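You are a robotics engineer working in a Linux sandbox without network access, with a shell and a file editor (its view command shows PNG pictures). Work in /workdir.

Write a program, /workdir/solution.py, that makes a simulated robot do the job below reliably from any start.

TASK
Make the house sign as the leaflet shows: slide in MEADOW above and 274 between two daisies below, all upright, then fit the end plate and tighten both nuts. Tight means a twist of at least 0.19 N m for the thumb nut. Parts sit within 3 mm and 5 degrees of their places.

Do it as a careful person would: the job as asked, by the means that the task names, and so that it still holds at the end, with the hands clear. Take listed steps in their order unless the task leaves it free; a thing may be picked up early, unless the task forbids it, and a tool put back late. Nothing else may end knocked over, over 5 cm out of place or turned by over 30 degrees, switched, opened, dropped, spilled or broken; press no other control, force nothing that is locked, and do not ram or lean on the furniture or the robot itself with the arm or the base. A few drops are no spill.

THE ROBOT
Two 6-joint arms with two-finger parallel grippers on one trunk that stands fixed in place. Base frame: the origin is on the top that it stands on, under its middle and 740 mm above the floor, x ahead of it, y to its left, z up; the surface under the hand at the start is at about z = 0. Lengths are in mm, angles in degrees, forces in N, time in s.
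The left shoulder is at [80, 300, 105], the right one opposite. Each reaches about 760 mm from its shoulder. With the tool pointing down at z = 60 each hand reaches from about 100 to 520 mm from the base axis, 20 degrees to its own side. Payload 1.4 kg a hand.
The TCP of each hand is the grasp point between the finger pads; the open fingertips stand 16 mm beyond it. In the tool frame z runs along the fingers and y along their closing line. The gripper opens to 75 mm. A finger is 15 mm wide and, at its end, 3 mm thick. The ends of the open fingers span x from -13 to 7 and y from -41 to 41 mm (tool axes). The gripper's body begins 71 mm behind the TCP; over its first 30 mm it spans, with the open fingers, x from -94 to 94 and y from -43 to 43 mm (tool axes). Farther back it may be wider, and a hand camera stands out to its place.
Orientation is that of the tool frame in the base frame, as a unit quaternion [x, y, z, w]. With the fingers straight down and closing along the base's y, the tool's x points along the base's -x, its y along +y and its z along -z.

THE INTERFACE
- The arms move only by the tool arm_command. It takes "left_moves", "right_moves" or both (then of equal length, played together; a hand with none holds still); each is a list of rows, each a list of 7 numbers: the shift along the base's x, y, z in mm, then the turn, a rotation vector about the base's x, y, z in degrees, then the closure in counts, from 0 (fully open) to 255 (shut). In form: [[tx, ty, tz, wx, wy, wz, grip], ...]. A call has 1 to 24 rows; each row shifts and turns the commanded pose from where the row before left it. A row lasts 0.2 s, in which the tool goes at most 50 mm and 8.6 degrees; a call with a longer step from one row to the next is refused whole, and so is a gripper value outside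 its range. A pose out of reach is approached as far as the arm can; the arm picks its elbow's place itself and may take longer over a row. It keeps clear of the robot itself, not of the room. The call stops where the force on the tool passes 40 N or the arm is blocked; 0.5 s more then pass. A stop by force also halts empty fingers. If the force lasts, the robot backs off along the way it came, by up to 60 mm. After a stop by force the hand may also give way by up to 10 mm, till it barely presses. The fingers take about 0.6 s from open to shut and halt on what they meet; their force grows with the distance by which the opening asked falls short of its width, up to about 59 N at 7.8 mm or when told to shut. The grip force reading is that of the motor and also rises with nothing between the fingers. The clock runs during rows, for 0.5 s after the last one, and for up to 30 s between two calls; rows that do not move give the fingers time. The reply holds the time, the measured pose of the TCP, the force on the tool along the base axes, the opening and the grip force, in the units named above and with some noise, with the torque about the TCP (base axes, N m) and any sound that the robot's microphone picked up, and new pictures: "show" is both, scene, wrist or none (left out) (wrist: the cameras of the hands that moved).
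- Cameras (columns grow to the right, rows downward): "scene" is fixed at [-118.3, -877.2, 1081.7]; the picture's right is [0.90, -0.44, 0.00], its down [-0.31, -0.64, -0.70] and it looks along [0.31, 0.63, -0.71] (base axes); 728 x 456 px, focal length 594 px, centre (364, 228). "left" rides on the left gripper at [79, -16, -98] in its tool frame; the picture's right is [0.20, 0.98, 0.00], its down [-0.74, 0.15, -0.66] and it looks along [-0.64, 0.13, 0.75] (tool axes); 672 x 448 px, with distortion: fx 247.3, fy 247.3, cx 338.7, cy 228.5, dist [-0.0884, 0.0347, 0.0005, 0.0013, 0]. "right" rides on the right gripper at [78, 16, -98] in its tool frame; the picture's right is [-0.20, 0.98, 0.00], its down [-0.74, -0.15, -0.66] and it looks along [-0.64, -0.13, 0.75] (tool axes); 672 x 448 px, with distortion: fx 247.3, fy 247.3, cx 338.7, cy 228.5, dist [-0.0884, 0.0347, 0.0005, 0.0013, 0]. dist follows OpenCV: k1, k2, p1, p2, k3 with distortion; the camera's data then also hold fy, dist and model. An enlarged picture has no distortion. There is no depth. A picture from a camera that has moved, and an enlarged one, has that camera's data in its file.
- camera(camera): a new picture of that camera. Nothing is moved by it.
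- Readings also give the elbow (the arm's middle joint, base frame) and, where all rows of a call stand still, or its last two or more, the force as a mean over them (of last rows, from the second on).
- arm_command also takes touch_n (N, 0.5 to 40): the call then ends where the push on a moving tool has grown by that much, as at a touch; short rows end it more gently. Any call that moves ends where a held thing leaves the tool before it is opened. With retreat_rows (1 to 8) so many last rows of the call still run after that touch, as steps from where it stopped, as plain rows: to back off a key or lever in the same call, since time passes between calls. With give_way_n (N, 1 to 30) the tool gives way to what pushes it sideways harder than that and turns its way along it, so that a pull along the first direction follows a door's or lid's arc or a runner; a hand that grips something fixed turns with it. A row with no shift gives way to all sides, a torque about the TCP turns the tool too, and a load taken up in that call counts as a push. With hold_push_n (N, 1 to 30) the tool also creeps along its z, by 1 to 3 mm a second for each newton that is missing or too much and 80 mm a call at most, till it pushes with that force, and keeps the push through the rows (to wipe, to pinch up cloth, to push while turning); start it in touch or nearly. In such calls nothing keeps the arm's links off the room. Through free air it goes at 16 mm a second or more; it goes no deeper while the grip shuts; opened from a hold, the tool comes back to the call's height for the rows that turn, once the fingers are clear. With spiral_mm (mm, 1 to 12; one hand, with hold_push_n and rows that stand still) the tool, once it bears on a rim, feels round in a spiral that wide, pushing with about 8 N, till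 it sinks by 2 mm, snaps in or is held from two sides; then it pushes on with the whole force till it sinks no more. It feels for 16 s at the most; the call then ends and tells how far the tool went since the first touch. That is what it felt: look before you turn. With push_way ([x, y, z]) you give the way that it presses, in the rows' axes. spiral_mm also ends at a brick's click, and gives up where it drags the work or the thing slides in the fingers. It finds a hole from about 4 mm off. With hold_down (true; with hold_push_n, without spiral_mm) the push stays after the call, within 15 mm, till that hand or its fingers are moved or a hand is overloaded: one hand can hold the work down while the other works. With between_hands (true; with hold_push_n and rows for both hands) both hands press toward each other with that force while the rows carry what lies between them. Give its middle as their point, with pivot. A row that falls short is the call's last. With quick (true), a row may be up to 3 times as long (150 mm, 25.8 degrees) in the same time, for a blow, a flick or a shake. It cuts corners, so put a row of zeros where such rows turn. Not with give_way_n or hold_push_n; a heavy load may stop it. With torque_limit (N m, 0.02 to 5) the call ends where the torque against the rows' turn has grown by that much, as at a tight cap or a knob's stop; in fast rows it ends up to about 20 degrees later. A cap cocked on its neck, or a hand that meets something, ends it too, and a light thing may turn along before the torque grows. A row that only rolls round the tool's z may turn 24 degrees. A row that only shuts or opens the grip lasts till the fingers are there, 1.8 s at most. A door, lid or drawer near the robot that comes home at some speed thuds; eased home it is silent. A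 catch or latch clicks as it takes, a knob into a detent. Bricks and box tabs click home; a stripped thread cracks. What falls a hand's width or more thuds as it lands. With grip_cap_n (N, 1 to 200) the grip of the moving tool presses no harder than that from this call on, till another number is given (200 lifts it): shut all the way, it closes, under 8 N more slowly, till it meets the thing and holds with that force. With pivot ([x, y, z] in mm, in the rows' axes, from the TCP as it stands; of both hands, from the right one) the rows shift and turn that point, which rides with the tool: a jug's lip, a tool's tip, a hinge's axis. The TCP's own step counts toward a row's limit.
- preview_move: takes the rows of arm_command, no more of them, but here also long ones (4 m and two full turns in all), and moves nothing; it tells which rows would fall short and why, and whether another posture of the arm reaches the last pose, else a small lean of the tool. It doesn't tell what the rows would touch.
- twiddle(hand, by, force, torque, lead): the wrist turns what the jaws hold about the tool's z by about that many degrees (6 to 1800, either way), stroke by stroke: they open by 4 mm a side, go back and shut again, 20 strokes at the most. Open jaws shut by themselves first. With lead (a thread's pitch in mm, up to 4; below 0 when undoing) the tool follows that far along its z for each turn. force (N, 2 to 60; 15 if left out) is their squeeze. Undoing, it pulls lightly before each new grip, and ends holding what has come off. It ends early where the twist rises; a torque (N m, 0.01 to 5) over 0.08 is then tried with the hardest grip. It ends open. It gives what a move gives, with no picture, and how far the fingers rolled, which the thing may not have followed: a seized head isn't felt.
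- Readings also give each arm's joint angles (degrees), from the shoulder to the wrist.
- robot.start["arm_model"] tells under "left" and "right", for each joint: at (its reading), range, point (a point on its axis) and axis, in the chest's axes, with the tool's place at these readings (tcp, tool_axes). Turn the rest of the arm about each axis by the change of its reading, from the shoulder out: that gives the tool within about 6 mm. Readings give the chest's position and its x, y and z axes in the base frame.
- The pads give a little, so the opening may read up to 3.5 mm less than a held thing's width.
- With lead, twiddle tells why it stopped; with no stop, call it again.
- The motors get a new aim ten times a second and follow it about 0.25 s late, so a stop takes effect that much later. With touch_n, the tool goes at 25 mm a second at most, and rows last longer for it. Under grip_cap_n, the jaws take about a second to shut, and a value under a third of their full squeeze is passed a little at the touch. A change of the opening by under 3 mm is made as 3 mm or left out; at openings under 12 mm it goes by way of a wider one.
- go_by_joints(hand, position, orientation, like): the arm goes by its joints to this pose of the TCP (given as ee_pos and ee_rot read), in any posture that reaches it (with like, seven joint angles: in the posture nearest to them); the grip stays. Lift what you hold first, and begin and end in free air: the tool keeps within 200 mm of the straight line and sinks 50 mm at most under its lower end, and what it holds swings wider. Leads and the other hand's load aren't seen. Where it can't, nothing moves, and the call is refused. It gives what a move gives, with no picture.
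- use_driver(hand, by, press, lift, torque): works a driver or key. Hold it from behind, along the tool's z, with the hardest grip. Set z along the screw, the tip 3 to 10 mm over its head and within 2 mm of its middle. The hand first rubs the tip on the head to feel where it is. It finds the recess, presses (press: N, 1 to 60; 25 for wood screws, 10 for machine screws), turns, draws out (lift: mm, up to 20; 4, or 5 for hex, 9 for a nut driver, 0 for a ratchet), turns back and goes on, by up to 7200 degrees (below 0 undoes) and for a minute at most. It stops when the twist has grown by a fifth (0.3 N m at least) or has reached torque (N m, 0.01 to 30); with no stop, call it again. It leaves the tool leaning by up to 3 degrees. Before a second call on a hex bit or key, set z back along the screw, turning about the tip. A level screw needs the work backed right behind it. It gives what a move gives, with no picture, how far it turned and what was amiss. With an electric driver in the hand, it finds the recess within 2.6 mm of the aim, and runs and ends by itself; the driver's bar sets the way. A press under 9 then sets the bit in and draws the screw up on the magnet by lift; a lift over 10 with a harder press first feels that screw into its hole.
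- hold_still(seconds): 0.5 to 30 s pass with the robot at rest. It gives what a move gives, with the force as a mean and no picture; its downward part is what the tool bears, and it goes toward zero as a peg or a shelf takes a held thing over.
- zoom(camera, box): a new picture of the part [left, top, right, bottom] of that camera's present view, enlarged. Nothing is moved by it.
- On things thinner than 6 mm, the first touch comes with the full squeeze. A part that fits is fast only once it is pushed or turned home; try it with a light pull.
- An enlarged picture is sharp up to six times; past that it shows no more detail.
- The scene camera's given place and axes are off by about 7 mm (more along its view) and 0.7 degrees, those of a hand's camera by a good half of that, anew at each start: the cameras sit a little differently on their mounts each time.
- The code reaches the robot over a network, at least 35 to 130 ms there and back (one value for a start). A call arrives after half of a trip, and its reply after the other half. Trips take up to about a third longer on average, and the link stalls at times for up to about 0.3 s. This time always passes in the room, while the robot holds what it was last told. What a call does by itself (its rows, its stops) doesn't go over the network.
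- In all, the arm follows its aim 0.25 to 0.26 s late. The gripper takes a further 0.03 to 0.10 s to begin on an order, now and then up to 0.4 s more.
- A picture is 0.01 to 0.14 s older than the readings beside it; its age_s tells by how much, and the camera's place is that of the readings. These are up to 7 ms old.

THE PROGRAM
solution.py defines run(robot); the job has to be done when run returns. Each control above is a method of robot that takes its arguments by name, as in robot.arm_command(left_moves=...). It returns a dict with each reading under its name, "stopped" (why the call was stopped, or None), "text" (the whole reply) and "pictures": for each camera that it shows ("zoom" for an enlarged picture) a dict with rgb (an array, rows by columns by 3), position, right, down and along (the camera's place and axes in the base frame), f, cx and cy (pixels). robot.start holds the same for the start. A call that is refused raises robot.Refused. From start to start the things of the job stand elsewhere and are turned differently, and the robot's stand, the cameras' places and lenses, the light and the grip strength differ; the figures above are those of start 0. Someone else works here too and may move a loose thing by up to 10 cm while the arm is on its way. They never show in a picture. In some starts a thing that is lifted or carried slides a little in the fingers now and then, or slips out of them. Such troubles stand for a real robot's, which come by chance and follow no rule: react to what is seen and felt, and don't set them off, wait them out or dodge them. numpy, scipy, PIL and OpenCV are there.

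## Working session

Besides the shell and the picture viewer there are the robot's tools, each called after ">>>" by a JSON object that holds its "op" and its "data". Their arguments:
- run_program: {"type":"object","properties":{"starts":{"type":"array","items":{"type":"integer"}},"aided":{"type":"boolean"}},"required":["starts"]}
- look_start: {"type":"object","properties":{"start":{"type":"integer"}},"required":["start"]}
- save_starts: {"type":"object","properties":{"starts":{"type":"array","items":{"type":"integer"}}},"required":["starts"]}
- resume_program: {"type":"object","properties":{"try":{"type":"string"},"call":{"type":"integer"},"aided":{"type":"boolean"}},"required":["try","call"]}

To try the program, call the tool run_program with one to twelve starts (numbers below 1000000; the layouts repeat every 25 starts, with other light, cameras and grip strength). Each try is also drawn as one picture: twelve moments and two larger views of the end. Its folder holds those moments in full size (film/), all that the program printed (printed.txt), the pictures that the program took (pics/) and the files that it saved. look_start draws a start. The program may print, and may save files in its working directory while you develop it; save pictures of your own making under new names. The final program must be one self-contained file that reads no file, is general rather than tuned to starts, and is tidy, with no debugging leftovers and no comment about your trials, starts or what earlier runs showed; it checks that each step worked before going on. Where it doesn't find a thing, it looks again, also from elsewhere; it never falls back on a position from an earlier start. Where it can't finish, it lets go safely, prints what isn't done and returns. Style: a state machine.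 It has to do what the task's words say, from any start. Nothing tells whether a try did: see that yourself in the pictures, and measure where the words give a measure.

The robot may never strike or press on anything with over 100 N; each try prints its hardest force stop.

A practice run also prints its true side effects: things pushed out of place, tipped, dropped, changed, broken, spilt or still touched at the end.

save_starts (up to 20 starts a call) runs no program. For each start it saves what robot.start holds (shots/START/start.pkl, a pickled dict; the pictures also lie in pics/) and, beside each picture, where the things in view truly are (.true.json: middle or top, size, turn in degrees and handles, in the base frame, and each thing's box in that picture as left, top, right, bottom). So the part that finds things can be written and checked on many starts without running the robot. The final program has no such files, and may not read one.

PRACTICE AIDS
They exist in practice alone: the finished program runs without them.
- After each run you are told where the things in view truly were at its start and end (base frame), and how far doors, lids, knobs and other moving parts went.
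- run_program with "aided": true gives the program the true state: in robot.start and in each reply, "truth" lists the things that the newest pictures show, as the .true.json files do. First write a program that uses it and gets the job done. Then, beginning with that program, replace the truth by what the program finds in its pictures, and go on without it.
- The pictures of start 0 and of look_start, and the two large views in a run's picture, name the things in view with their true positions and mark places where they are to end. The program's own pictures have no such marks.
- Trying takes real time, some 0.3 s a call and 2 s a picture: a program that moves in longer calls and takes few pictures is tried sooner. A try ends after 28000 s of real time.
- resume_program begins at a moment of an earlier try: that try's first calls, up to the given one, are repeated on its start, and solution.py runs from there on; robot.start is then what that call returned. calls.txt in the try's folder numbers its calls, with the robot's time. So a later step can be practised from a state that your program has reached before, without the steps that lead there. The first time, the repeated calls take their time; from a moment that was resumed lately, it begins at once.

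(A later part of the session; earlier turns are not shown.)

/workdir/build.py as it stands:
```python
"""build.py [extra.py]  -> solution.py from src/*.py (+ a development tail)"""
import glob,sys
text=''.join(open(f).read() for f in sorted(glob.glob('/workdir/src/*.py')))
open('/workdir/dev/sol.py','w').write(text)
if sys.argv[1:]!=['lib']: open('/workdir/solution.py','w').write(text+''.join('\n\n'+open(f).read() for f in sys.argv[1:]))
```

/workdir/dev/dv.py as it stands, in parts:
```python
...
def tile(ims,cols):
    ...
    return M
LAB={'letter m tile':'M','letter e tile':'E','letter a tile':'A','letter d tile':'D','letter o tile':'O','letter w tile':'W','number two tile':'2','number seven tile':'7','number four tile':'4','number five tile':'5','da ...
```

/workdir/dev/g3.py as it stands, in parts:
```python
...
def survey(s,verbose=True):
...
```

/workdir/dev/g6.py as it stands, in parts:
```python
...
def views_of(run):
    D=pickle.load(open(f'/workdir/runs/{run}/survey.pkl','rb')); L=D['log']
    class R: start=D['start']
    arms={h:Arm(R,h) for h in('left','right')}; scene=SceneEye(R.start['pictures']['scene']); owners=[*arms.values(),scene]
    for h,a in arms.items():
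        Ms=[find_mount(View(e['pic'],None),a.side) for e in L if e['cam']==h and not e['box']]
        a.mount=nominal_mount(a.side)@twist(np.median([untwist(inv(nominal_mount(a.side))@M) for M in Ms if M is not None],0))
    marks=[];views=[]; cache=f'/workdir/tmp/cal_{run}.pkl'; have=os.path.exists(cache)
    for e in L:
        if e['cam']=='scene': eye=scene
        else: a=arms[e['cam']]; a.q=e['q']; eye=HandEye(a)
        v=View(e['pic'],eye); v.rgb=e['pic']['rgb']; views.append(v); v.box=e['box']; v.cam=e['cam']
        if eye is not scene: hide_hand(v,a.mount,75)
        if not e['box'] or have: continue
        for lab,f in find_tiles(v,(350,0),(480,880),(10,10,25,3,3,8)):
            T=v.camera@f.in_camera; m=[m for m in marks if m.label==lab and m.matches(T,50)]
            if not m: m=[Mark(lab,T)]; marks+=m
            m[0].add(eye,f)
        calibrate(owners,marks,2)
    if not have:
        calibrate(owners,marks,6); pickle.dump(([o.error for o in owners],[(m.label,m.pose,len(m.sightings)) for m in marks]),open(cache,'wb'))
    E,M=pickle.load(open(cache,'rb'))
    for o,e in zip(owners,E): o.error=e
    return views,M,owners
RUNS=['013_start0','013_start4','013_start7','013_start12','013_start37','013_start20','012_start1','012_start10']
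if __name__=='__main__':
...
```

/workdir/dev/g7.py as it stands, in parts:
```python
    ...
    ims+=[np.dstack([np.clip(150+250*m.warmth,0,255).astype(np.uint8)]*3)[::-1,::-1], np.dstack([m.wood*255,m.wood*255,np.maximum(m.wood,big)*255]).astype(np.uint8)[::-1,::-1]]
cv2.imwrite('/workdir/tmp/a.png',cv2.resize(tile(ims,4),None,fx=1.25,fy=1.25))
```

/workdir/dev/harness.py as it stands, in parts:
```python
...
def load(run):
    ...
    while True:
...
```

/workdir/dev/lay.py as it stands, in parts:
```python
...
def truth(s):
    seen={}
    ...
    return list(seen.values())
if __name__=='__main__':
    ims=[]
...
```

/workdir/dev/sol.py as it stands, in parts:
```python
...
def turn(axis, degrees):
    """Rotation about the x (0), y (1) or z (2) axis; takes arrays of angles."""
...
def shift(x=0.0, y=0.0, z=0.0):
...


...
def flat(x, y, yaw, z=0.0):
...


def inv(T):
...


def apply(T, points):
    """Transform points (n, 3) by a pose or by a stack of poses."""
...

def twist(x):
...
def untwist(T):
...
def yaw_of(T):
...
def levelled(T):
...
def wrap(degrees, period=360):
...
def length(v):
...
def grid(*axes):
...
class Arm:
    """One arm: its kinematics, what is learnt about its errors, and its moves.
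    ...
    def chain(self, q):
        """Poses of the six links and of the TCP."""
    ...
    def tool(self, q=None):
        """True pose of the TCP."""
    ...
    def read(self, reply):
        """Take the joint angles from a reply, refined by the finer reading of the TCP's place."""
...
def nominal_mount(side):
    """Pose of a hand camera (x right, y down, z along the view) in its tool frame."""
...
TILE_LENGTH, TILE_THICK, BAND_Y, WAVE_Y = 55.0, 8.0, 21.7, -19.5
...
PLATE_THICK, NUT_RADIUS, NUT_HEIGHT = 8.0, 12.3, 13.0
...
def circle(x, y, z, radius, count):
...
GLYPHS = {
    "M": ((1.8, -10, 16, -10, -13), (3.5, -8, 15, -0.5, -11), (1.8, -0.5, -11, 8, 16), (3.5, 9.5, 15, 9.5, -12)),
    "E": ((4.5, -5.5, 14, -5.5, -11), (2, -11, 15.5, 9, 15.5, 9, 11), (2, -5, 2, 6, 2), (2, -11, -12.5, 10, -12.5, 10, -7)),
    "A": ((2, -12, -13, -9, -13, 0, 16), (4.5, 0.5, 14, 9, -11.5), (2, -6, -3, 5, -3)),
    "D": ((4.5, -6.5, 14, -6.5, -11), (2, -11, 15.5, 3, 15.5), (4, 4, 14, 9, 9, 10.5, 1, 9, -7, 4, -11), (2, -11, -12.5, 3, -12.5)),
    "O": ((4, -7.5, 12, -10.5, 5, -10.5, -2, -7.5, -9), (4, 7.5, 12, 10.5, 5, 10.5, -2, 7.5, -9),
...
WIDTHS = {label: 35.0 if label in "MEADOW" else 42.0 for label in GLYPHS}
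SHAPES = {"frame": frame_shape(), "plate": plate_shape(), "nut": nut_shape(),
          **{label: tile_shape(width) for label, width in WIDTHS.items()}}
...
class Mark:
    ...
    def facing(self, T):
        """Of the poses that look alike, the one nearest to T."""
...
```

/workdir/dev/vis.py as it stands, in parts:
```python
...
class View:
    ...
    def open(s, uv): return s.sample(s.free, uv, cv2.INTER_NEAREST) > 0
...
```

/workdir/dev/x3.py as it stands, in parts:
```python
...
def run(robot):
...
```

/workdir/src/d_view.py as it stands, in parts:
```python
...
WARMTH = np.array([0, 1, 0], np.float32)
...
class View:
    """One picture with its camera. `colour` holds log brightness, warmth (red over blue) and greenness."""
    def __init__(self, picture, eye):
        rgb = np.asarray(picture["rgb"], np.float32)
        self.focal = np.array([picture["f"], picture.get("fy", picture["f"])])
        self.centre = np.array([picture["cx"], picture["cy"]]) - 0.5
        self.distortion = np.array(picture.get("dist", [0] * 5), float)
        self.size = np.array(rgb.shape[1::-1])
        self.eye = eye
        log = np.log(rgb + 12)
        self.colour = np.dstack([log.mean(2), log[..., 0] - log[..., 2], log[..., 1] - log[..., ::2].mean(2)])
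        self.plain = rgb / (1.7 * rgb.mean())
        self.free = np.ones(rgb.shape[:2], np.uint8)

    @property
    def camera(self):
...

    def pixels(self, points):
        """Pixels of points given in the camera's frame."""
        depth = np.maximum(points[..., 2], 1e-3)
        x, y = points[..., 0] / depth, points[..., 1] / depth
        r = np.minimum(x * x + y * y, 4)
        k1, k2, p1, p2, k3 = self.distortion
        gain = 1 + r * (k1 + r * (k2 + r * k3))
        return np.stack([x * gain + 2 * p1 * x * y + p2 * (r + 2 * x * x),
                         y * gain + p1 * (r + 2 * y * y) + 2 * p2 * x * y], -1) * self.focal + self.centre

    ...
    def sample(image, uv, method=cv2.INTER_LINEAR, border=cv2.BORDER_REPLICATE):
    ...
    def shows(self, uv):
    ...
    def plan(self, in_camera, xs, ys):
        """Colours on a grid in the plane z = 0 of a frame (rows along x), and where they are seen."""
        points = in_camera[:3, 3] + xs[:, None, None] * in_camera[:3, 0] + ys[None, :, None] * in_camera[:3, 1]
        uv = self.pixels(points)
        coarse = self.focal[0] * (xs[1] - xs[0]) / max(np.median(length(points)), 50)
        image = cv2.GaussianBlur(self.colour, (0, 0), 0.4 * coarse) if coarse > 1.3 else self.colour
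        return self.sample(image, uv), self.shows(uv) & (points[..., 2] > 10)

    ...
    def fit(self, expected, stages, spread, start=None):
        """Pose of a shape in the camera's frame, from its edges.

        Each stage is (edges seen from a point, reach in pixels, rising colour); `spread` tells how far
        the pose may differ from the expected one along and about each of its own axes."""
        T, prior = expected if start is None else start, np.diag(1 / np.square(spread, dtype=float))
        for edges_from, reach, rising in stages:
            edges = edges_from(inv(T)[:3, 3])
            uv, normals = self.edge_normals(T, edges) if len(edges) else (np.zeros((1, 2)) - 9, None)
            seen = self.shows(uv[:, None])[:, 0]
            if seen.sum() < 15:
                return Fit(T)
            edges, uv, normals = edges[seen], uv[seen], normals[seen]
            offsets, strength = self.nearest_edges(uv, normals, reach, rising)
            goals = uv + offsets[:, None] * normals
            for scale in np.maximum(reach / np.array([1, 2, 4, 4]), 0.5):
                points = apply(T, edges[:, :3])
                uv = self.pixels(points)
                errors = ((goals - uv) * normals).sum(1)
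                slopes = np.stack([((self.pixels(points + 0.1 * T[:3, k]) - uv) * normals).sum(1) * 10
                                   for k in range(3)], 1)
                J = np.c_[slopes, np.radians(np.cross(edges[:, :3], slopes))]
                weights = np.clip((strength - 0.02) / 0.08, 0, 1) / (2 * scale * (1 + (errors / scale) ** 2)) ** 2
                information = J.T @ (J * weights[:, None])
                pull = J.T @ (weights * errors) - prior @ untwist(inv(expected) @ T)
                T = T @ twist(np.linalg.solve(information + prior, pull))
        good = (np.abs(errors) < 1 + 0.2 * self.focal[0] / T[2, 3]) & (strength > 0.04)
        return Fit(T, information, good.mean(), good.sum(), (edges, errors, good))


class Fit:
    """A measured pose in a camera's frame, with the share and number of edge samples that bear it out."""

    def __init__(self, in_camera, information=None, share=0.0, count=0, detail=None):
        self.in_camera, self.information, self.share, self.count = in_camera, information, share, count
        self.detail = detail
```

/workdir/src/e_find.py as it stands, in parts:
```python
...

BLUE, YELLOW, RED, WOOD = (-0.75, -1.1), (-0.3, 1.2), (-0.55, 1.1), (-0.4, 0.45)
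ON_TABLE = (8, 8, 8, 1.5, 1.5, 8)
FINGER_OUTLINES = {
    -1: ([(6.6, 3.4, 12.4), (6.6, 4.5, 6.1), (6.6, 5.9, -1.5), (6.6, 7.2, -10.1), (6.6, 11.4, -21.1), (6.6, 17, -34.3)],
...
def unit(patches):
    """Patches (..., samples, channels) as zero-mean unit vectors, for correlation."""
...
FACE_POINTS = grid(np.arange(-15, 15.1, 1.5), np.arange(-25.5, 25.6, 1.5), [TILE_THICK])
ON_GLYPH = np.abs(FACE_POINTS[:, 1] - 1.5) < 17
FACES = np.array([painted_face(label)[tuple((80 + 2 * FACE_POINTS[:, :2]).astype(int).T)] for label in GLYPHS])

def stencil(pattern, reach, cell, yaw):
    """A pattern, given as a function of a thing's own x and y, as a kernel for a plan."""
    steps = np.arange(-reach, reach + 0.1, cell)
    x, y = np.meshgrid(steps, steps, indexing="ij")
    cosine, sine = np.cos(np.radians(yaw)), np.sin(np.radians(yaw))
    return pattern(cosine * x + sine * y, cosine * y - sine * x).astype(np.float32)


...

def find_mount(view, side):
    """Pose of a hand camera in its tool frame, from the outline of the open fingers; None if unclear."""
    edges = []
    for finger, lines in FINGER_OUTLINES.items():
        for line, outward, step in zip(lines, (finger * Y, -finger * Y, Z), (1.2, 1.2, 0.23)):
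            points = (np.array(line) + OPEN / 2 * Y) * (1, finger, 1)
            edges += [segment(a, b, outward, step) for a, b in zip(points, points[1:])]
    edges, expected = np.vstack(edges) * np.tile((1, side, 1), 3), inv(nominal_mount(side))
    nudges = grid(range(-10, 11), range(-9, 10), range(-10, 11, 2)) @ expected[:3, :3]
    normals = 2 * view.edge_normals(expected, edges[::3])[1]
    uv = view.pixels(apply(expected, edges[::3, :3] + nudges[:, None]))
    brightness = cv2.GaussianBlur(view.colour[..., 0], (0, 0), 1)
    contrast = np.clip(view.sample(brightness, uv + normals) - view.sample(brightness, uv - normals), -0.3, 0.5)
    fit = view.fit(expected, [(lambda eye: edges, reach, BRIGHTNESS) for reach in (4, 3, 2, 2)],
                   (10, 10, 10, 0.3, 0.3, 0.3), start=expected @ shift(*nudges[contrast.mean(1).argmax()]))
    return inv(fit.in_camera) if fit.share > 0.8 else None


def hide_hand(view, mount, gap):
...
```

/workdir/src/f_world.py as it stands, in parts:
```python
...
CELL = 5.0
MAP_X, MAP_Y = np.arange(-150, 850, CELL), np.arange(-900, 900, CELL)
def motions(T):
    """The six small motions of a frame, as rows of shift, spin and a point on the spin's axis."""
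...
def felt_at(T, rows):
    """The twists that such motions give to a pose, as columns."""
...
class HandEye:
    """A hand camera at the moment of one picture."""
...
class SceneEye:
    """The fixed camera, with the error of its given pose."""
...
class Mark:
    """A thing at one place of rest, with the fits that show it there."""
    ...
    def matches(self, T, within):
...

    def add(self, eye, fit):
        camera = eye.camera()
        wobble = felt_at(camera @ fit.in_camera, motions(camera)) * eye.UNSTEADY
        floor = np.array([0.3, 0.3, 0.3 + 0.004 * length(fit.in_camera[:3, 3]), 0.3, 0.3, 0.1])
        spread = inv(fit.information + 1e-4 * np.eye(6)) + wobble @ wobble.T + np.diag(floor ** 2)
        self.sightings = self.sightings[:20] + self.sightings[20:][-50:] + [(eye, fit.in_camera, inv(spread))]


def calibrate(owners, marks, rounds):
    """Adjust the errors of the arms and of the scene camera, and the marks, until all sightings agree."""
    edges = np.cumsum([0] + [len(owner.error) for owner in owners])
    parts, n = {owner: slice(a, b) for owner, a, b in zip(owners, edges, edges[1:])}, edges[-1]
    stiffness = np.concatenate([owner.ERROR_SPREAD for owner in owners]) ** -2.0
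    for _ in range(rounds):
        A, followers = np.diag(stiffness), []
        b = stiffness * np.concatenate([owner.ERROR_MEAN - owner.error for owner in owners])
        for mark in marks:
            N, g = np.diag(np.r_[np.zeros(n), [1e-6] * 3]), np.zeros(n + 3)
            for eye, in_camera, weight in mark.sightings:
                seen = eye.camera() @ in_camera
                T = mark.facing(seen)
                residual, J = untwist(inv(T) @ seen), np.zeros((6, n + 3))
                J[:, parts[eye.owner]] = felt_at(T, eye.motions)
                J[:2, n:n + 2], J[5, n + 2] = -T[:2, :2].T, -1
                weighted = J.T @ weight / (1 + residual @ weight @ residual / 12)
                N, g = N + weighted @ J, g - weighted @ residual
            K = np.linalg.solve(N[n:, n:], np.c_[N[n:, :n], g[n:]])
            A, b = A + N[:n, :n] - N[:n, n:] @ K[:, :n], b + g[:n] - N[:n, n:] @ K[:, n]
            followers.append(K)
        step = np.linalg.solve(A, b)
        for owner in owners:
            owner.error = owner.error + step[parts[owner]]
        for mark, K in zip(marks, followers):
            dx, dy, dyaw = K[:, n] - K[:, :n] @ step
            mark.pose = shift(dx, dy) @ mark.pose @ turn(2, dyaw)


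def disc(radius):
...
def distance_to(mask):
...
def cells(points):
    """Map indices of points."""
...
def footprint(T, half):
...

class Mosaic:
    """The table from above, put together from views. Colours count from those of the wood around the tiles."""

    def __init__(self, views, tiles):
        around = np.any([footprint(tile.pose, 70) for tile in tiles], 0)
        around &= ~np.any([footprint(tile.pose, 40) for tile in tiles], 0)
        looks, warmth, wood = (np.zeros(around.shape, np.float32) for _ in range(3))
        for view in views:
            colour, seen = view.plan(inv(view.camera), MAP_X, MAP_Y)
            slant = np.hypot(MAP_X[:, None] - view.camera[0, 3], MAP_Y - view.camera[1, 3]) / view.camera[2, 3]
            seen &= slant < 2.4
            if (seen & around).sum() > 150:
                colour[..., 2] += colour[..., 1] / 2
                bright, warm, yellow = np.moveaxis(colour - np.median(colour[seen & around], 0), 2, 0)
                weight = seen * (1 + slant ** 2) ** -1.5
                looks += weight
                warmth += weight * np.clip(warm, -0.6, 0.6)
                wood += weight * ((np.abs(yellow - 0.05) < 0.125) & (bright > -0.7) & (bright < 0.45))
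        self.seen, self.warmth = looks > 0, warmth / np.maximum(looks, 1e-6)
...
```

```bash
cd /workdir && python - <<'E'
s=open('src/e_find.py').read()
a=s.index('def stencil('); b=s.index('def find_mount(')
s=s[:a]+'''class Plan:
    """Colours on a level grid (rows along x), and where they are seen."""

    def __init__(self, colour, seen, xs, ys):
        self.colour, self.seen, self.xs, self.ys = colour, seen, xs, ys
        self.cell = xs[1] - xs[0]
        self.layers = np.dstack([colour[..., 0] * seen, colour[..., 1] * seen, seen]).astype(np.float32)

    def mean(self, pattern, reach, yaw):
        """Mean brightness and warmth, and the share that is seen, under a pattern of a thing's own x and y."""
        steps = self.cell * np.arange(-(reach // self.cell) - 1, reach // self.cell + 2)
        x, y = np.meshgrid(steps, steps, indexing="ij")
        cosine, sine = np.cos(np.radians(yaw)), np.sin(np.radians(yaw))
        kernel = pattern(cosine * x + sine * y, cosine * y - sine * x).astype(np.float32)
        bright, warm, count = cv2.split(cv2.filter2D(self.layers, -1, kernel, borderType=cv2.BORDER_CONSTANT))
        return bright / np.maximum(count, 0.5), warm / np.maximum(count, 0.5), count / kernel.sum()

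    def peaks(self, scores, yaws, least, spacing, most):
        """Poses of the highest local maxima of scores (yaw, x, y)."""
        scores = np.array(scores, np.float32)
        best, size = scores.max(0), int(spacing / self.cell) * 2 + 1
        found = np.argwhere((best == cv2.dilate(best, np.ones((size, size)))) & (best > least))
        found = sorted(found, key=lambda cell: -best[tuple(cell)])[:most]
        return [flat(self.xs[i], self.ys[j], yaws[scores[:, i, j].argmax()]) for i, j in found]

    def spot(self, label):
        """Likely places of a kind of thing."""
        return self.spot_tiles() if label in WIDTHS else self.spot_nuts() if label == "nut" else self.spot_slabs(label)

    def spot_tiles(self):
        """Tiles have a yellow band, a white middle and a blue wave."""
        scores = {}
        for yaw in range(0, 180, 15):
            top, middle, bottom = (self.mean(lambda x, y: (np.abs(x) < 16.5) & (np.abs(y - at) < half), 32, yaw)
                                   for at, half in ((24, 3.3), (0, 20), (-24, 3.3)))
            for heading, band, wave in ((yaw, top, bottom), (yaw + 180, bottom, top)):
                least = np.minimum.reduce([band[1] - middle[1] + 0.2, middle[1] - wave[1], 1.5 * (middle[0] - wave[0])])
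                scores[heading] = (least + 0.15 * (band[1] - wave[1])) * (np.minimum(top[2], bottom[2]) > 0.5)
        return self.peaks(list(scores.values()), list(scores), 0.22, 12, 24)

    def spot_nuts(self):
        """Nuts are discs that are warmer in colour than all around them."""
        _, warm, share = self.mean(lambda x, y: np.hypot(x, y) < 10.5, 11, 0)
        around = [self.mean(lambda x, y: np.hypot(x - 22, y) < 5.5, 27, yaw)[1] for yaw in range(0, 360, 60)]
        return self.peaks([(warm - np.sort(around, 0)[-2]) * (share > 0.8)], [0], 0.2, 14, 8)

    def spot_slabs(self, label):
        """The frame and the plate are rectangles that are colder in colour than their surroundings."""
        (a, b), yaws, scores = SHAPES[label].half, np.arange(0, 180, 5), []
        for yaw in yaws:
            def warmth(pattern):
                return self.mean(pattern, np.hypot(a, b) + 15, yaw)[1:]
            inside, share = warmth(lambda x, y: (np.abs(x) < a) & (np.abs(y) < b))
            sides = [warmth(lambda x, y: (np.abs(k * x - a - 8) < 6) & (np.abs(y) < b))[0] for k in (1, -1)]
            sides += [warmth(lambda x, y: (np.abs(k * y - b - 8) < 6) & (np.abs(x) < a))[0] for k in (1, -1)]
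            scores.append((np.sort(sides, 0)[:3].mean(0) - inside) * (share > 0.6))
        return self.peaks(scores, yaws, 0.2, 30, 4)


def window(view, middle, reach, cell, height):
    """The plan at a height around a place, cut down to what the view shows of it; None if nothing."""
    xs, ys = (middle[k] + np.arange(-reach, reach + 0.1, cell) for k in range(2))
    colour, seen = view.plan(inv(view.camera) @ shift(z=height), xs, ys)
    seen &= np.hypot(xs[:, None] - view.camera[0, 3], ys - view.camera[1, 3]) < 2.4 * view.camera[2, 3]
    if seen.sum() * cell ** 2 < 1000:
        return None
    rows, columns = (slice(k.min(), k.max() + 2) for k in np.nonzero(seen))
    return Plan(colour[rows, columns], seen[rows, columns], xs[rows], ys[columns])


def match_face(view, places, labels):
    """Correlation of the picture with tile faces at several places: of the whole, and of the glyph."""
    uv = view.pixels(apply(places, FACE_POINTS))
    patches = view.sample(view.blurred(0.7 * view.scale(places[0])), uv)[..., :2]
    seen = view.shows(uv).mean(0) > 0.7
    if seen.mean() < 0.5:
        return np.zeros((2, len(places), len(labels)))
    faces = FACES[[list(GLYPHS).index(label) for label in labels]]
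    return np.array([unit(patches[:, part]) @ unit(faces[:, part]).T for part in (seen, seen & ON_GLYPH)])


def edge_stages(view, shape, place, *reaches):
    """Fitting stages that search so many mm, but two pixels at least."""
    return [(shape.edges, max(2.0, round(reach * view.scale(place))), None) for reach in reaches]


def fit_tile(view, place, spread):
    """The tile near a place in the camera's frame, with the label that its face shows."""
    labels, ray = list(GLYPHS), place[:3, 3] + TILE_THICK * place[:3, 2]
    for step in (1, 0.4):
        nudges = step * grid((-3, 0, 3), (-3, 0, 3), (-7, 0, 7), (-0.06, 0, 0.06))
        places = shift(*(nudges[:, 3:] * ray).T) @ place @ flat(*nudges[:, :3].T)
        whole = match_face(view, places, labels)[0]
        at, which = np.unravel_index(whole.argmax(), whole.shape)
        place = places[at]
        if whole.max() < 0.5:
            return None
    fit = view.fit(place, edge_stages(view, SHAPES[labels[which]], place, 3, 2, 1, 1), spread)
    whole, glyph = match_face(view, fit.in_camera[None], labels)[:, 0]
    second, first = np.argsort(glyph)[-2:]
    sure = whole[first] > 0.7 and glyph[first] > max(0.6, glyph[second] + 0.1) and fit.share > 0.7
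    return fit.named(labels[first], sure and WIDTHS[labels[first]] == WIDTHS[labels[which]])


def fit_nut(view, place, spread):
    def rim(eye):
        edges = SHAPES["nut"].edges(eye)
        far_side = ((eye - edges[:, :3]) * edges[:, 6:]).sum(1) < 0
        return edges[(length(edges[:, :2]) > 6) & (far_side | (edges[:, 2] == 0))]
    stages = [(rim, max(2.0, round(reach * view.scale(place))), -WARMTH) for reach in (6, 3, 2)]
    fit = view.fit(place, stages + edge_stages(view, SHAPES["nut"], place, 1.2, 0.8), (*spread[:5], 0.01))
    rings = np.array([circle(0, 0, NUT_HEIGHT, radius, 12)[:, :3] for radius in (1.2, 7.5)])
    hole, top = np.median(view.sample(view.colour, view.pixels(apply(fit.in_camera, rings)))[..., 0], 1)
    return fit.named("nut", fit.share > 0.7 and fit.count > 50 and top - hole > 0.12)


def fit_slab(view, label, place, spread):
    """The frame or the plate: first its outline against the wood, then all its edges."""
    shape, scale = SHAPES[label], view.scale(place)
    reaches = [round(reach * scale) for reach in 1.5 * spread[0] / np.array([1, 2, 4]) if reach > max(2, 2.5 / scale)]
    stages = [(shape.outline, reach, WARMTH) for reach in reaches] + edge_stages(view, shape, place, 2, 1, 0.7)
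    fit = view.fit(place, stages, spread)
    return fit.named(label, fit.share > 0.65 and fit.count > 110)


def fit_thing(view, label, T, spread):
    """The fit of a thing that is expected near the pose T; None if the view does not bear it out."""
    place = inv(view.camera) @ T
    if label in WIDTHS:
        return fit_tile(view, place, spread)
    return fit_nut(view, place, spread) if label == "nut" else fit_slab(view, label, place, spread)


def find(view, label, middle, reach, spread, base=0.0):
    """Fits of the things of a kind that lie at the height `base` around a place."""
    top, cell = (9, 2.0) if label == "nut" else (8, 3.0)
    plan = window(view, middle, reach, cell, base + top)
    fits = [fit_thing(view, label, shift(z=base) @ place, spread) for place in (plan.spot(label) if plan else [])]
    kept = []
    for fit in sorted(filter(None, fits), key=lambda fit: -fit.count):
        if all(length(fit.in_camera[:3, 3] - other.in_camera[:3, 3]) > 20 for other in kept):
            kept.append(fit)
    return kept


'''+s[b:]
s=s.replace('BLUE, YELLOW, RED, WOOD = (-0.75, -1.1), (-0.3, 1.2), (-0.55, 1.1), (-0.4, 0.45)\nON_TABLE = (8, 8, 8, 1.5, 1.5, 8)\n','BLUE, YELLOW, RED = (-0.75, -1.1), (-0.3, 1.2), (-0.55, 1.1)\n')
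open('src/e_find.py','w').write(s)

s=open('src/d_view.py').read()
s=s.replace('''        self.free = np.ones(rgb.shape[:2], np.uint8)
''','''        self.free = np.ones(rgb.shape[:2], np.uint8)
        self.blurs = {}
''').replace('''    def pixels(self, points):''','''    def scale(self, place):
        """Pixels a mm at a place in the camera's frame."""
        return self.focal[0] / length(place[:3, 3])

    def blurred(self, pixels):
        step = round(2.5 * np.log(max(pixels, 0.4)))
        if step not in self.blurs:
            self.blurs[step] = cv2.GaussianBlur(self.colour, (0, 0), np.exp(step / 2.5))
        return self.blurs[step]

    def pixels(self, points):''').replace('''        image = cv2.GaussianBlur(self.colour, (0, 0), 0.4 * coarse) if coarse > 1.3 else self.colour
        return self.sample(image, uv), self''','''        return self.sample(self.blurred(0.4 * coarse), uv), self''')
s=s.replace('''return Fit(T)''','return Fit(self.eye, T)').replace('return Fit(T, information','return Fit(self.eye, T, information')
s=s[:s.index('    def __init__(self, in_camera, information')]+'''    def __init__(self, eye, in_camera, information=None, share=0.0, count=0, detail=None):
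        self.eye, self.in_camera, self.information = eye, in_camera, information
        self.share, self.count, self.label = share, count, None
        self.detail = detail

    @property
    def pose(self):
        return self.eye.camera() @ self.in_camera

    def named(self, label, sound):
        self.label = label
        return self if sound else None
'''
open('src/d_view.py','w').write(s)

s=open('src/f_world.py').read()
s=s.replace('''    def add(self, eye, fit):
        camera = eye.camera()
        wobble = felt_at(camera @ fit.in_camera, motions(camera)) * eye.UNSTEADY
''','''    def add(self, fit):
        wobble = felt_at(fit.pose, motions(fit.eye.camera())) * fit.eye.UNSTEADY
''').replace('[(eye, fit.in_camera, inv(spread))]','[(fit, inv(spread))]').replace('''            for eye, in_camera, weight in mark.sightings:
                seen = eye.camera() @ in_camera
''','''            for fit, weight in mark.sightings:
                eye, seen = fit.eye, fit.pose
''')
s=s[:s.index('class Mosaic:')]+'''def mosaic(views, bare):
    """The table from above with colours counted from those of the `bare` cells, and where it is wood."""
    looks, wood = np.zeros((2, *bare.shape), np.float32)
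    total = np.zeros((*bare.shape, 3), np.float32)
    for view in views:
        colour, seen = view.plan(inv(view.camera), MAP_X, MAP_Y)
        slant = np.hypot(MAP_X[:, None] - view.camera[0, 3], MAP_Y - view.camera[1, 3]) / view.camera[2, 3]
        seen &= slant < 2.4
        if (seen & bare).sum() > 150:
            colour[..., 2] += colour[..., 1] / 2
            colour -= np.median(colour[seen & bare], 0)
            weight = seen * (1 + slant ** 2) ** -1.5
            looks += weight
            total += weight[..., None] * np.clip(colour, -0.6, 0.6)
            wood += weight * ((np.abs(colour[..., 2] - 0.05) < 0.125) & (np.abs(colour[..., 0] + 0.12) < 0.58))
    plan = Plan(total / np.maximum(looks, 1e-6)[..., None], looks > 0, MAP_X, MAP_Y)
    return plan, cv2.medianBlur(np.uint8(wood > 0.35 * looks), 3) > 0


class Room:
    """Where the table is bare, and how high all that is not part of the job may stand."""

    def __init__(self, wood, marks, arms):
        chest = np.mean([arm.base for arm in arms], 0)
        things = np.any([footprint(mark.pose, SHAPES[mark.label].half + 14) for mark in marks], 0)
        feet = np.any([footprint(shift(*arm.base), (40, 110)) for arm in arms], 0)
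        stand = footprint(shift(chest[0] - 30, chest[1]), (110, 330)) | feet
        parts = cv2.connectedComponents(cv2.morphologyEx(np.uint8(wood | things), cv2.MORPH_OPEN, disc(12)))[1]
        table = np.isin(parts, parts[things]) & (parts > 0)
        _, parts, sizes, _ = cv2.connectedComponentsWithStats(np.uint8(~table & ~stand))
        tall = (parts > 0) & (sizes[parts, cv2.CC_STAT_AREA] * CELL ** 2 > 12000)
        depth = distance_to(~tall) - distance_to(tall)
        self.heights = np.maximum(np.minimum(3 * (depth + 30), 12 * (depth + 6)), 10 * (~table & ~stand))
        for place, radius, height in [((0, 0), 60, 400)] + [(arm.base, 58, 170) for arm in arms]:
            self.heights[np.hypot(MAP_X[:, None] - place[0], MAP_Y - place[1]) < radius] = height
        among = np.zeros(wood.shape, np.uint8)
        places = np.c_[cells(np.array([mark.pose[:2, 3] for mark in marks]))[::-1]]
        cv2.fillConvexPoly(among, cv2.convexHull(places.astype(np.int32)), 1)
        self.table, self.bare = table, table & ~feet & (self.heights < 1) & (distance_to(among > 0) < 45)

    def intrusion(self, points):
        """Mean depth of points (..., n, 3) under those heights."""
        return np.clip(self.heights[cells(points)] - np.maximum(points[..., 2], 0), 0, 200).mean(-1)


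ROUGH, NEAR, ASKEW = (10, 10, 25, 3, 3, 8), (8, 8, 4, 1, 1, 8), (8, 8, 10, 15, 15, 8)


class World:
    """The arms, the cameras, and the marks of all things that have been found."""

    def __init__(self, robot):
        self.robot, self.arms = robot, [Arm(robot, "left"), Arm(robot, "right")]
        self.scene = SceneEye(robot.start["pictures"]["scene"])
        self.marks, self.former, self.room = [], [], None
        self.lenses = {arm: View(robot.start["pictures"][arm.name], None) for arm in self.arms}

    def look(self, arm=None, box=None):
        """A new view of a hand camera or of the scene camera, whole or a box of it enlarged."""
        name = arm.name if arm else "scene"
        reply = self.robot.camera(camera=name) if box is None else self.robot.zoom(camera=name, box=box)
        picture = reply["pictures"][name if box is None else "zoom"]
        if not arm:
            return View(picture, self.scene)
        if arm.name + "_ee_pos" in reply:
            arm.read(reply)
        view = View(picture, HandEye(arm))
        hide_hand(view, arm.mount, arm.gap)
        return view

    def close_up(self, arm, points):
        """An enlarged view that holds some points, as far as the camera sees them."""
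        lens = self.lenses[arm]
        uv = np.clip(lens.pixels(apply(inv(arm.tool() @ arm.mount), points)), 0, lens.size)
        half = min(max((np.ptp(uv, axis=0) / lens.size).max(), 0.2), 0.8) * lens.size / 2
        middle = np.clip((uv.min(0) + uv.max(0)) / 2, half, lens.size - half)
        return self.look(arm, np.round(np.r_[middle - half, middle + half]).astype(int).tolist())

    def all(self, label):
        return sorted((mark for mark in self.marks if mark.label == label), key=lambda mark: -len(mark.sightings))

    def note(self, fit, within):
        """Add a fit to the mark that it matches, or else to a new one."""
        mark = next((mark for mark in self.all(fit.label) if mark.matches(fit.pose, within)), None)
        if mark is None:
            mark = Mark(fit.label, fit.pose)
            self.marks.append(mark)
        mark.add(fit)
        return mark

    def retire(self, mark):
        """The thing has left this place; its sightings still serve the calibration."""
        if mark in self.marks:
            self.marks.remove(mark)
            self.former += [mark] * (len(mark.sightings) > 1)

    def calibrate(self, rounds=2):
        calibrate([*self.arms, self.scene], [mark for mark in self.marks + self.former if mark.sightings], rounds)

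    def take_in_tiles(self, views):
        """Find the tiles in views, calibrating as they come, and sort the fits anew at the end."""
        for view in views:
            for fit in find(view, "M", view.camera[:2, 3], 2.4 * view.camera[2, 3], ROUGH):
                self.note(fit, 50)
            self.calibrate()
        fits, self.marks = [fit for mark in self.marks for fit, _ in mark.sightings], []
        for fit in sorted(fits, key=lambda fit: length(fit.in_camera[:3, 3])):
            self.note(fit, 35)
        self.calibrate(4)

    def take_in_others(self, plan, views, label, count):
        """Mark the places on a plan that the views best bear out as a frame, a plate or a nut."""
        frames = self.all("frame")
        places = [place for place in plan.spot(label) if not any(inside(mark, place, 0) for mark in self.marks)]
        places += [place @ turn(2, 180) for place in places if label == "frame" and not frames]
        borne = [list(filter(None, (fit_thing(view, label, place, (10, 10, 8, 1.5, 1.5, 5)) for view in views)))
                 for place in places]
        for fits in sorted(filter(None, borne), key=lambda fits: -sum(fit.share - 0.6 for fit in fits))[:count]:
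            mark = Mark(label, max(fits, key=lambda fit: fit.count).pose)
            self.marks.append(mark)
            for fit in fits:
                if mark.matches(fit.pose, 20):
                    mark.add(fit)
        self.calibrate()


def inside(mark, T, margin):
    """Whether a pose lies over a thing's footprint."""
    return (np.abs((inv(levelled(mark.pose)) @ T)[..., :2, 3]) < SHAPES[mark.label].half + margin).all(-1)
'''
open('src/f_world.py','w').write(s)
E
python build.py lib; cat > dev/g8.py <<'E'
from dv import *
import time
from lay import truth
RUNS=['013_start0','013_start4','013_start7','013_start12','013_start37','013_start20','012_start1','012_start10']
def world_of(run):
    D=pickle.load(open(f'/workdir/runs/{run}/survey.pkl','rb')); L=D['log']
    class R: start=D['start']
    w=World(R); arms={a.name:a for a in w.arms}; t=time.time()
    for h,a in arms.items():
        Ms=[find_mount(View(e['pic'],None),a.side) for e in L if e['cam']==h and not e['box']]
        a.mount=nominal_mount(a.side)@twist(np.median([untwist(inv(nominal_mount(a.side))@M) for M in Ms if M is not None],0))
    views=[]
    for e in L:
        if e['cam']=='scene': eye=w.scene
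        else: a=arms[e['cam']]; a.q=e['q']; eye=HandEye(a)
        v=View(e['pic'],eye); v.rgb=e['pic']['rgb']; views.append(v); v.box=e['box']
        if eye is not w.scene: hide_hand(v,a.mount,75)
    ts=[time.time()-t]
    w.take_in_tiles([v for v in views if v.box]); ts+=[time.time()-t]
    bare=np.any([footprint(m.pose,70) for m in w.marks],0)&~np.any([footprint(m.pose,40) for m in w.marks],0)
    plan,wood=mosaic(views,bare); ts+=[time.time()-t]
    for l,n in(('frame',1),('plate',1),('nut',2)): w.take_in_others(plan,views,l,n); ts+=[time.time()-t]
    w.calibrate(4); w.room=Room(wood,w.marks,w.arms)
    T=truth(int(run.split('start')[1])%25); out=[]
    for m in sorted(w.marks,key=lambda m:m.label):
        t=min((t for t in T if LAB.get(t['name'],'').replace('*','daisy')==m.label),key=lambda t:length(t['centre'][:2]-m.pose[:2,3]),default=None)
        out.append(f"{m.label}:{len(m.sightings)}"+(f"({length(m.pose[:2,3]-t['centre'][:2]):.0f}"+(f",{wrap(yaw_of(m.pose)-t['yaw']):.1f})" if m.label=='frame' else ')') if t else ''))
    print(run,*out,np.round(ts)); return w,views
if __name__=='__main__':
    ims=[]
    for r in RUNS:
        w,_=world_of(r); R=w.room
        ims.append(np.dstack([np.clip(R.heights,0,255),R.bare*200,R.table*90]).astype(np.uint8)[::-1,::-1])
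    cv2.imwrite('/workdir/tmp/a.png',tile(ims,4))
E
cd dev && time python g8.py
```

```text
013_start0 2:3(13) 4:4(17) 5:5(19) 7:3(24) A:3(19) D:2(7) E:6(15) M:7(12) O:5(21) W:4(9) daisy:4(14) daisy:4(4) nut:17(18) nut:15(8) plate:1(724) [ 2. 29. 30. 31. 34. 35.]
013_start4 2:6(7) 4:8(6) 5:2 7:2(26) A:1(36) D:5(12) E:2(25) M:4(12) O:3(25) O:1(25) W:8(6) daisy:4(12) daisy:2(30) daisy:1(29) frame:20(16,1.8) nut:4(13) nut:4(22) plate:11(17) [ 2. 31. 33. 39. 44. 45.]
013_start7 2:4(16) 4:2(21) 5:2(4) 7:5(8) A:4(6) D:3(16) E:6(7) M:5(19) O:2(10) W:4(25) daisy:4(6) daisy:6(22) frame:25(9,-1.7) nut:6(10) nut:1(469) plate:11(12) [ 2. 39. 40. 46. 50. 51.]
013_start12 2:4(3) 4:4(12) 5:1 7:2(30) A:4(23) D:8(13) E:5(23) M:6(4) O:3(27) W:5(5) daisy:6(6) daisy:3(28) frame:20(13,2.6) nut:2(12) nut:1(22) plate:10(18) [ 2. 24. 25. 31. 35. 36.]
013_start37 2:4(6) 4:3(11) 5:2 7:1(20) A:4(16) D:10(9) E:5(17) M:7(0) O:2(19) W:5(6) daisy:7(5) daisy:4(19) frame:17(8,1.9) nut:5(11) plate:10(14) [ 2. 22. 23. 29. 32. 32.]
013_start20 2:3(3) 4:2(9) 5:2 7:5(7) A:5(9) D:5(7) E:1(1) M:7(7) O:5(3) W:7(6) daisy:5(680) daisy:4(4) frame:23(5,0.2) nut:6(7) nut:5(6) plate:11(7) [ 2. 21. 21. 26. 29. 29.]
012_start1 2:7(6) 4:4(11) 5:4 7:4(13) A:4(14) D:4(6) E:3(15) M:3(5) O:3(18) O:1(20) W:5(11) daisy:6(3) daisy:5(14) frame:20(10,0.8) nut:12(14) nut:10(8) plate:19(10) [ 1. 26. 26. 31. 34. 34.]
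012_start10 2:6(2) 4:4(2) 5:4 7:3(11) A:5(10) D:7(5) E:3(10) M:7(5) O:3(13) W:3 daisy:5(4) daisy:6(11) nut:11(4) nut:6(10) plate:12(7) [ 1. 28. 29. 33. 36. 37.]
real	5m2.861s
user	6m38.644s
sys	0m6.170s
```

View /workdir/tmp/a.png

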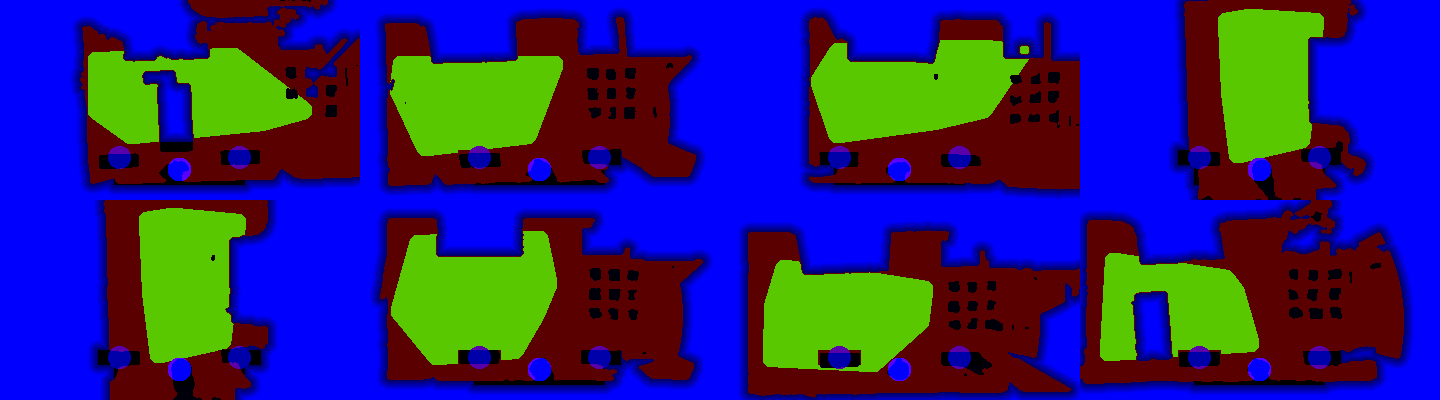

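```bash
cd /workdir && cat > dev/g9.py <<'E'
from dv import *
import time,os
from lay import truth
RUNS=['013_start0','013_start4','013_start7','013_start12','013_start37','013_start20','012_start1','012_start10']
def base(run):
    D=pickle.load(open(f'/workdir/runs/{run}/survey.pkl','rb')); L=D['log']
    class R: start=D['start']
    w=World(R); arms={a.name:a for a in w.arms}; cache=f'/workdir/tmp/fits_{run}.pkl'
    C=pickle.load(open(cache,'rb')) if os.path.exists(cache) else None
    for h,a in arms.items():
        if C: a.mount=C['mount'][h]; continue
        Ms=[find_mount(View(e['pic'],None),a.side) for e in L if e['cam']==h and not e['box']]
        a.mount=nominal_mount(a.side)@twist(np.median([untwist(inv(nominal_mount(a.side))@M) for M in Ms if M is not None],0))
    views=[]
    for e in L:
        if e['cam']=='scene': eye=w.scene
        else: a=arms[e['cam']]; a.q=e['q']; eye=HandEye(a)
        v=View(e['pic'],eye); v.rgb=e['pic']['rgb']; views.append(v); v.box=e['box']; v.cam=e['cam']; v.i=len(views)-1
        if eye is not w.scene: hide_hand(v,a.mount,75)
    import sol
    real=sol.find; store=C['fits'] if C else {}
    def cached(view,*a):
        if view.i not in store: store[view.i]=[(f.in_camera,f.information,f.share,f.count,f.label) for f in real(view,*a)]
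        return [Fit(view.eye,*f[:4]).named(f[4],True) for f in store[view.i]]
    sol.find=cached; w.take_in_tiles([v for v in views if v.box]); sol.find=real
    if not C: pickle.dump(dict(mount={h:a.mount for h,a in arms.items()},fits=store),open(cache,'wb'))
    return w,views
def gauge(w,run):
    T=truth(int(run.split('start')[1])%25); P=[];Q=[]
    for m in w.marks:
        t=min((t for t in T if LAB.get(t['name'],'').replace('*','daisy')==m.label),key=lambda t:length(t['centre'][:2]-m.pose[:2,3]),default=None)
        if t and length(t['centre'][:2]-m.pose[:2,3])<60: P.append(complex(*m.pose[:2,3]));Q.append(complex(*t['centre'][:2]))
    P=np.array(P);Q=np.array(Q); k=np.polyfit(Q,P,1); r=P-np.polyval(k,Q)
    res=np.array([untwist(inv(m.facing(f.pose))@f.pose) for m in w.marks for f,_ in m.sightings if f.eye is not w.scene])
    return f'scale {abs(k[0]):.3f} rot {np.degrees(np.angle(k[0])):.1f} off {k[1].real:.0f},{k[1].imag:.0f} rms {np.abs(r).mean():.1f} res {np.median(np.abs(res),0)} z {np.median(res[:,2]):.1f}'
if __name__=='__main__':
    for r in RUNS:
        w,views=base(r); print(r,gauge(w,r)); w.calibrate(30); print('      ',gauge(w,r)); print('      ',w.arms[0].error[:6],w.arms[1].error[:6],w.scene.error)
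E
cd dev && time python g9.py
```

```text
013_start0 scale 1.008 rot 1.9 off -6,-2 rms 1.3 res [0.69 0.64 1.86 0.46 0.24 0.11] z 0.8
       scale 1.008 rot 1.9 off -6,-2 rms 1.3 res [0.69 0.64 1.86 0.46 0.24 0.11] z 0.8
       [ 1.6   0.08 -0.71  3.74 -0.39  1.34] [ 2.31  0.6  -1.55 -0.12  0.24 -3.09] [ 6.35 -2.64 -7.19 -0.03 -0.13 -1.72]
013_start4 scale 1.004 rot 1.7 off -3,-8 rms 3.7 res [0.68 0.62 1.18 0.39 0.37 0.18] z -0.2
       scale 1.004 rot 1.7 off -3,-8 rms 3.7 res [0.68 0.62 1.18 0.39 0.37 0.18] z -0.2
       [ 1.79 -0.02  0.21  2.69  1.12 -1.72] [ 2.63 -0.25 -0.39 -1.18  2.98 -3.56] [ 1.5  -1.54  9.13 -0.03 -0.9  -1.97]
013_start7 scale 1.010 rot -1.4 off -13,3 rms 1.9 res [0.64 0.86 1.73 0.47 0.43 0.17] z 0.7
       scale 1.010 rot -1.4 off -14,3 rms 1.9 res [0.66 0.85 1.73 0.48 0.42 0.17] z 0.7
       [-1.37  0.11 -0.85  1.5  -0.44 -0.25] [-1.35  0.15 -0.24  4.93 -1.14 -3.22] [-0.73 -0.52 -3.39 -0.11  0.3   0.59]
013_start12 scale 1.005 rot 1.9 off 2,-7 rms 0.7 res [0.63 0.63 1.59 0.51 0.28 0.18] z 0.1
       scale 1.005 rot 1.9 off 2,-7 rms 0.7 res [0.63 0.63 1.59 0.51 0.28 0.18] z 0.1
       [ 1.    0.8  -0.77  2.98 -2.05 -0.68] [ 1.95 -0.42 -0.07 -2.71  1.14 -2.63] [ 7.26  2.01 -7.21 -0.8  -1.69 -1.66]
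013_start37 scale 1.008 rot 1.4 off 2,-8 rms 0.9 res [0.75 0.89 1.19 0.28 0.34 0.13] z -0.0
       scale 1.008 rot 1.4 off 2,-8 rms 0.9 res [0.75 0.89 1.19 0.28 0.34 0.14] z -0.0
       [ 0.68  0.8  -1.54  2.89 -2.13 -0.38] [ 1.37 -0.82  0.32 -2.97  1.21 -2.62] [ 13.47   0.96 -18.34   0.2   -0.9   -0.96]
013_start20 scale 1.013 rot -0.0 off 2,-4 rms 0.5 res [0.63 0.57 1.16 0.34 0.28 0.13] z -0.3
       scale 1.013 rot -0.0 off 2,-4 rms 0.5 res [0.63 0.57 1.16 0.34 0.28 0.13] z -0.3
       [-0.44  0.75 -1.11  0.39 -0.81 -1.26] [-0.08  0.08 -0.73 -0.05  1.84 -0.63] [-6.38  0.26 -2.77  0.68 -0.17 -0.  ]
012_start1 scale 1.010 rot 0.6 off -9,-5 rms 1.0 res [0.66 0.57 1.57 0.34 0.27 0.13] z 0.4
       scale 1.010 rot 0.6 off -9,-5 rms 1.0 res [0.66 0.57 1.57 0.34 0.27 0.13] z 0.4
       [ 0.62  0.09 -0.39  2.47  0.04 -1.46] [ 1.09 -0.38 -0.23  1.56  1.45  0.73] [  2.75   1.55 -11.25  -1.06  -0.23   0.35]
012_start10 scale 1.012 rot 0.5 off -3,-5 rms 1.1 res [0.84 1.29 2.8  0.53 0.45 0.19] z 0.8
       scale 1.012 rot 0.5 off -3,-5 rms 1.1 res [0.84 1.29 2.8  0.53 0.45 0.19] z 0.8
       [ 0.79  0.43 -0.97  1.49  0.2   0.11] [ 2.39 -0.54 -0.36 -0.79  1.68  2.1 ] [  9.91   0.77 -12.85  -0.09  -0.28  -0.49]
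real	3m43.753s
user	5m18.708s
sys	0m6.025s
```

```bash
cd /workdir && cat > dev/g10.py <<'E'
from g9 import *
from scipy.optimize import least_squares
for r in RUNS:
    w,views=base(r); T=truth(int(r.split('start')[1])%25); S=[]
    for m in w.marks:
        t=min((t for t in T if LAB.get(t['name'],'').replace('*','daisy')==m.label),key=lambda t:length(t['centre'][:2]-m.pose[:2,3]),default=None)
        if t and length(t['centre'][:2]-m.pose[:2,3])<60: S+=[(f,np.linalg.cholesky(W).T,flat(*t['centre'][:2],t['yaw'])) for f,W in m.sightings]
    for o in (*w.arms,w.scene):
        mine=[s for s in S if s[0].eye.owner is o]; n=len(o.error)
        def res(x,raw=False):
            o.error=x[:n].copy(); out=[]
            for f,L,P in mine:
                C=f.in_camera.copy(); top=C[:3,3]+8*C[:3,2]; C[:3,3]=top*(1+x[n]/100)-8*C[:3,2]
                d=untwist(inv(P)@f.eye.camera()@C); out.append(d if raw else L@d)
            return np.array(out) if raw else np.r_[np.ravel(out),(x[:n]-o.ERROR_MEAN)/o.ERROR_SPREAD,x[n]/2]
        x=least_squares(res,np.r_[o.error,0],loss='soft_l1',f_scale=2,max_nfev=8).x
        if o is w.scene: print('   scene',x); continue
        q=np.array([0,25,77,78,0,0.]); d=o.tool(q)[:3,3]-o.chain(q)[-1][:3,3]
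        print(r[4:],o.name[0],len(mine),x[:6],'gain',x[6:12].round(1),'tw',x[18:21].round(1),'s',x[n].round(1),'res',np.median(np.abs(res(x,True)),0)[:3].round(1),'tcp',d.round(0))
E
cd dev && time python g10.py
```

```text
start0 l 22 [-0.36  1.13 -1.69  3.43 -0.46  1.76] gain [-1.3 -0.2 -0.1  0.4 -0.2 -0.1] tw [-1.3  0.  -0.5] s -0.6 res [2.2 2.9 2. ] tcp [-2.  1. -5.]
start0 r 20 [ 1.02  0.04 -0.6  -0.58  0.31 -2.51] gain [ 0.5 -0.5  0.1  0.  -0.  -0.1] tw [ 2.4 -0.4  0. ] s -1.0 res [1.8 1.6 2.2] tcp [3. 3. 5.]
   scene [ 4.43 -2.71 -5.56 -0.15  0.3   0.12 -0.09]
start4 l 22 [ 0.78  0.53 -0.25  1.92  1.12 -0.71] gain [-1.2 -0.1  0.  -0.1  0.   0.3] tw [ 0.2  0.8 -0.2] s -1.0 res [3.6 2.1 1.5] tcp [-7.  2. -3.]
start4 r 15 [ 3.56 -0.23  0.42 -2.18  3.57 -1.42] gain [ 0.1 -0.  -0.1  0.2 -0.1 -0.3] tw [ 0.7 -3.9  0.3] s -1.5 res [2.3 2.  0.8] tcp [8. 6. 2.]
   scene [ 0.41 -1.9  11.24  0.07 -0.36 -0.3  -0.24]
start7 l 24 [-0.67  0.3  -0.48  0.68 -0.51 -0.25] gain [-0.5 -0.1 -0.3  0.2 -0.1 -0.1] tw [ 0.3  0.1 -0.1] s -1.3 res [0.7 1.  2.8] tcp [ 1. -3. -0.]
start7 r 21 [ 0.08  2.3  -1.29  5.49 -1.13 -4.13] gain [-1.6 -0.6  0.4  0.6 -0.  -0.2] tw [-1.1 -2.2 -0.5] s -0.8 res [1.9 2.2 1.3] tcp [-6. -2. -3.]
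   scene [-0.25 -1.16  7.5   0.08  0.26  0.2  -0.13]
start12 l 16 [ 0.45  0.9  -0.78  2.42 -1.91  0.77] gain [-0.8 -0.2 -0.   0.1  0.3  0. ] tw [ 0.2 -2.3 -0.3] s -1.0 res [1.8 0.8 1.4] tcp [-4.  6. -4.]
start12 r 19 [ 2.91 -0.91  0.77 -2.7   2.02  0.07] gain [ 0.6  0.1  0.  -0.3  0.  -0.1] tw [-0.6 -2.9  0.3] s -0.4 res [2.3 1.6 2. ] tcp [8. 9. 8.]
   scene [ 4.91  0.86 -3.25 -0.39 -1.67  0.33  0.05]
start37 l 15 [ 0.23  0.54 -1.09  2.08 -2.07  0.53] gain [-0.8 -0.1  0.2 -0.2 -0.2  0. ] tw [ 0.4 -1.2 -0.4] s -1.5 res [1.4 1.5 2.1] tcp [-5.  7. -6.]
start37 r 19 [ 2.9  -1.2   1.29 -3.45  2.03 -0.  ] gain [ 0.7  0.1 -0.2  0.1 -0.2 -0.2] tw [-1.  -3.3  0.4] s -0.8 res [2.4 1.6 1.2] tcp [7. 8. 9.]
   scene [-4.27 -2.49 -6.26  0.24  0.04  0.11 -0.63]
start20 l 22 [-0.48 -0.14  0.24 -0.61 -0.87 -1.41] gain [ 0.3 -0.1 -0.  -0.1 -0.1 -0. ] tw [-0.1  0.5  0.1] s -1.3 res [0.5 1.1 1.5] tcp [ 2. -1.  3.]
start20 r 15 [ 1.85 -0.12 -0.2  -0.77  2.16  0.85] gain [ 0.  -0.1  0.  -0.  -0.1 -0. ] tw [ 0.5 -1.6  0. ] s -1.3 res [1.3 1.1 0.7] tcp [3. 4. 2.]
   scene [-3.85  0.8   2.86  0.6  -0.01 -0.14 -1.18]
start1 l 26 [-0.12  0.48 -0.52  0.74 -0.14 -1.61] gain [-1.2 -0.2  0.1  0.   0.1  0.4] tw [-0.2  1.2 -0.1] s -1.4 res [2.2 3.2 1.2] tcp [-2. -0. -5.]
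start1 r 18 [ 0.94  0.23 -0.29  0.63  1.39  0.64] gain [-0.3 -0.2  0.   0.1  0.1  0.2] tw [-0.6 -2.  -0.1] s -0.6 res [0.8 2.1 1.7] tcp [-1.  0. -0.]
   scene [ 0.97  1.09 -9.75 -0.92  0.07  1.04  0.49]
start10 l 26 [ 0.23  0.41 -0.47  0.64  0.24  0.13] gain [-0.7 -0.3  0.2 -0.2 -0.1 -0. ] tw [-0.5  0.5 -0.1] s -1.1 res [2.1 1.8 4. ] tcp [ 0.  1. -1.]
start10 r 10 [ 3.5  -0.12 -0.39 -1.14  2.55  3.85] gain [ 0.4 -0.  -0.  -0.1  0.  -0. ] tw [-0.3 -1.4 -0. ] s -0.6 res [0.6 1.2 2.1] tcp [ 8. 15.  2.]
   scene [ 3.06 -2.    1.66 -0.09 -0.02 -0.13 -1.12]
real	0m26.538s
user	0m25.508s
sys	0m1.080s
```

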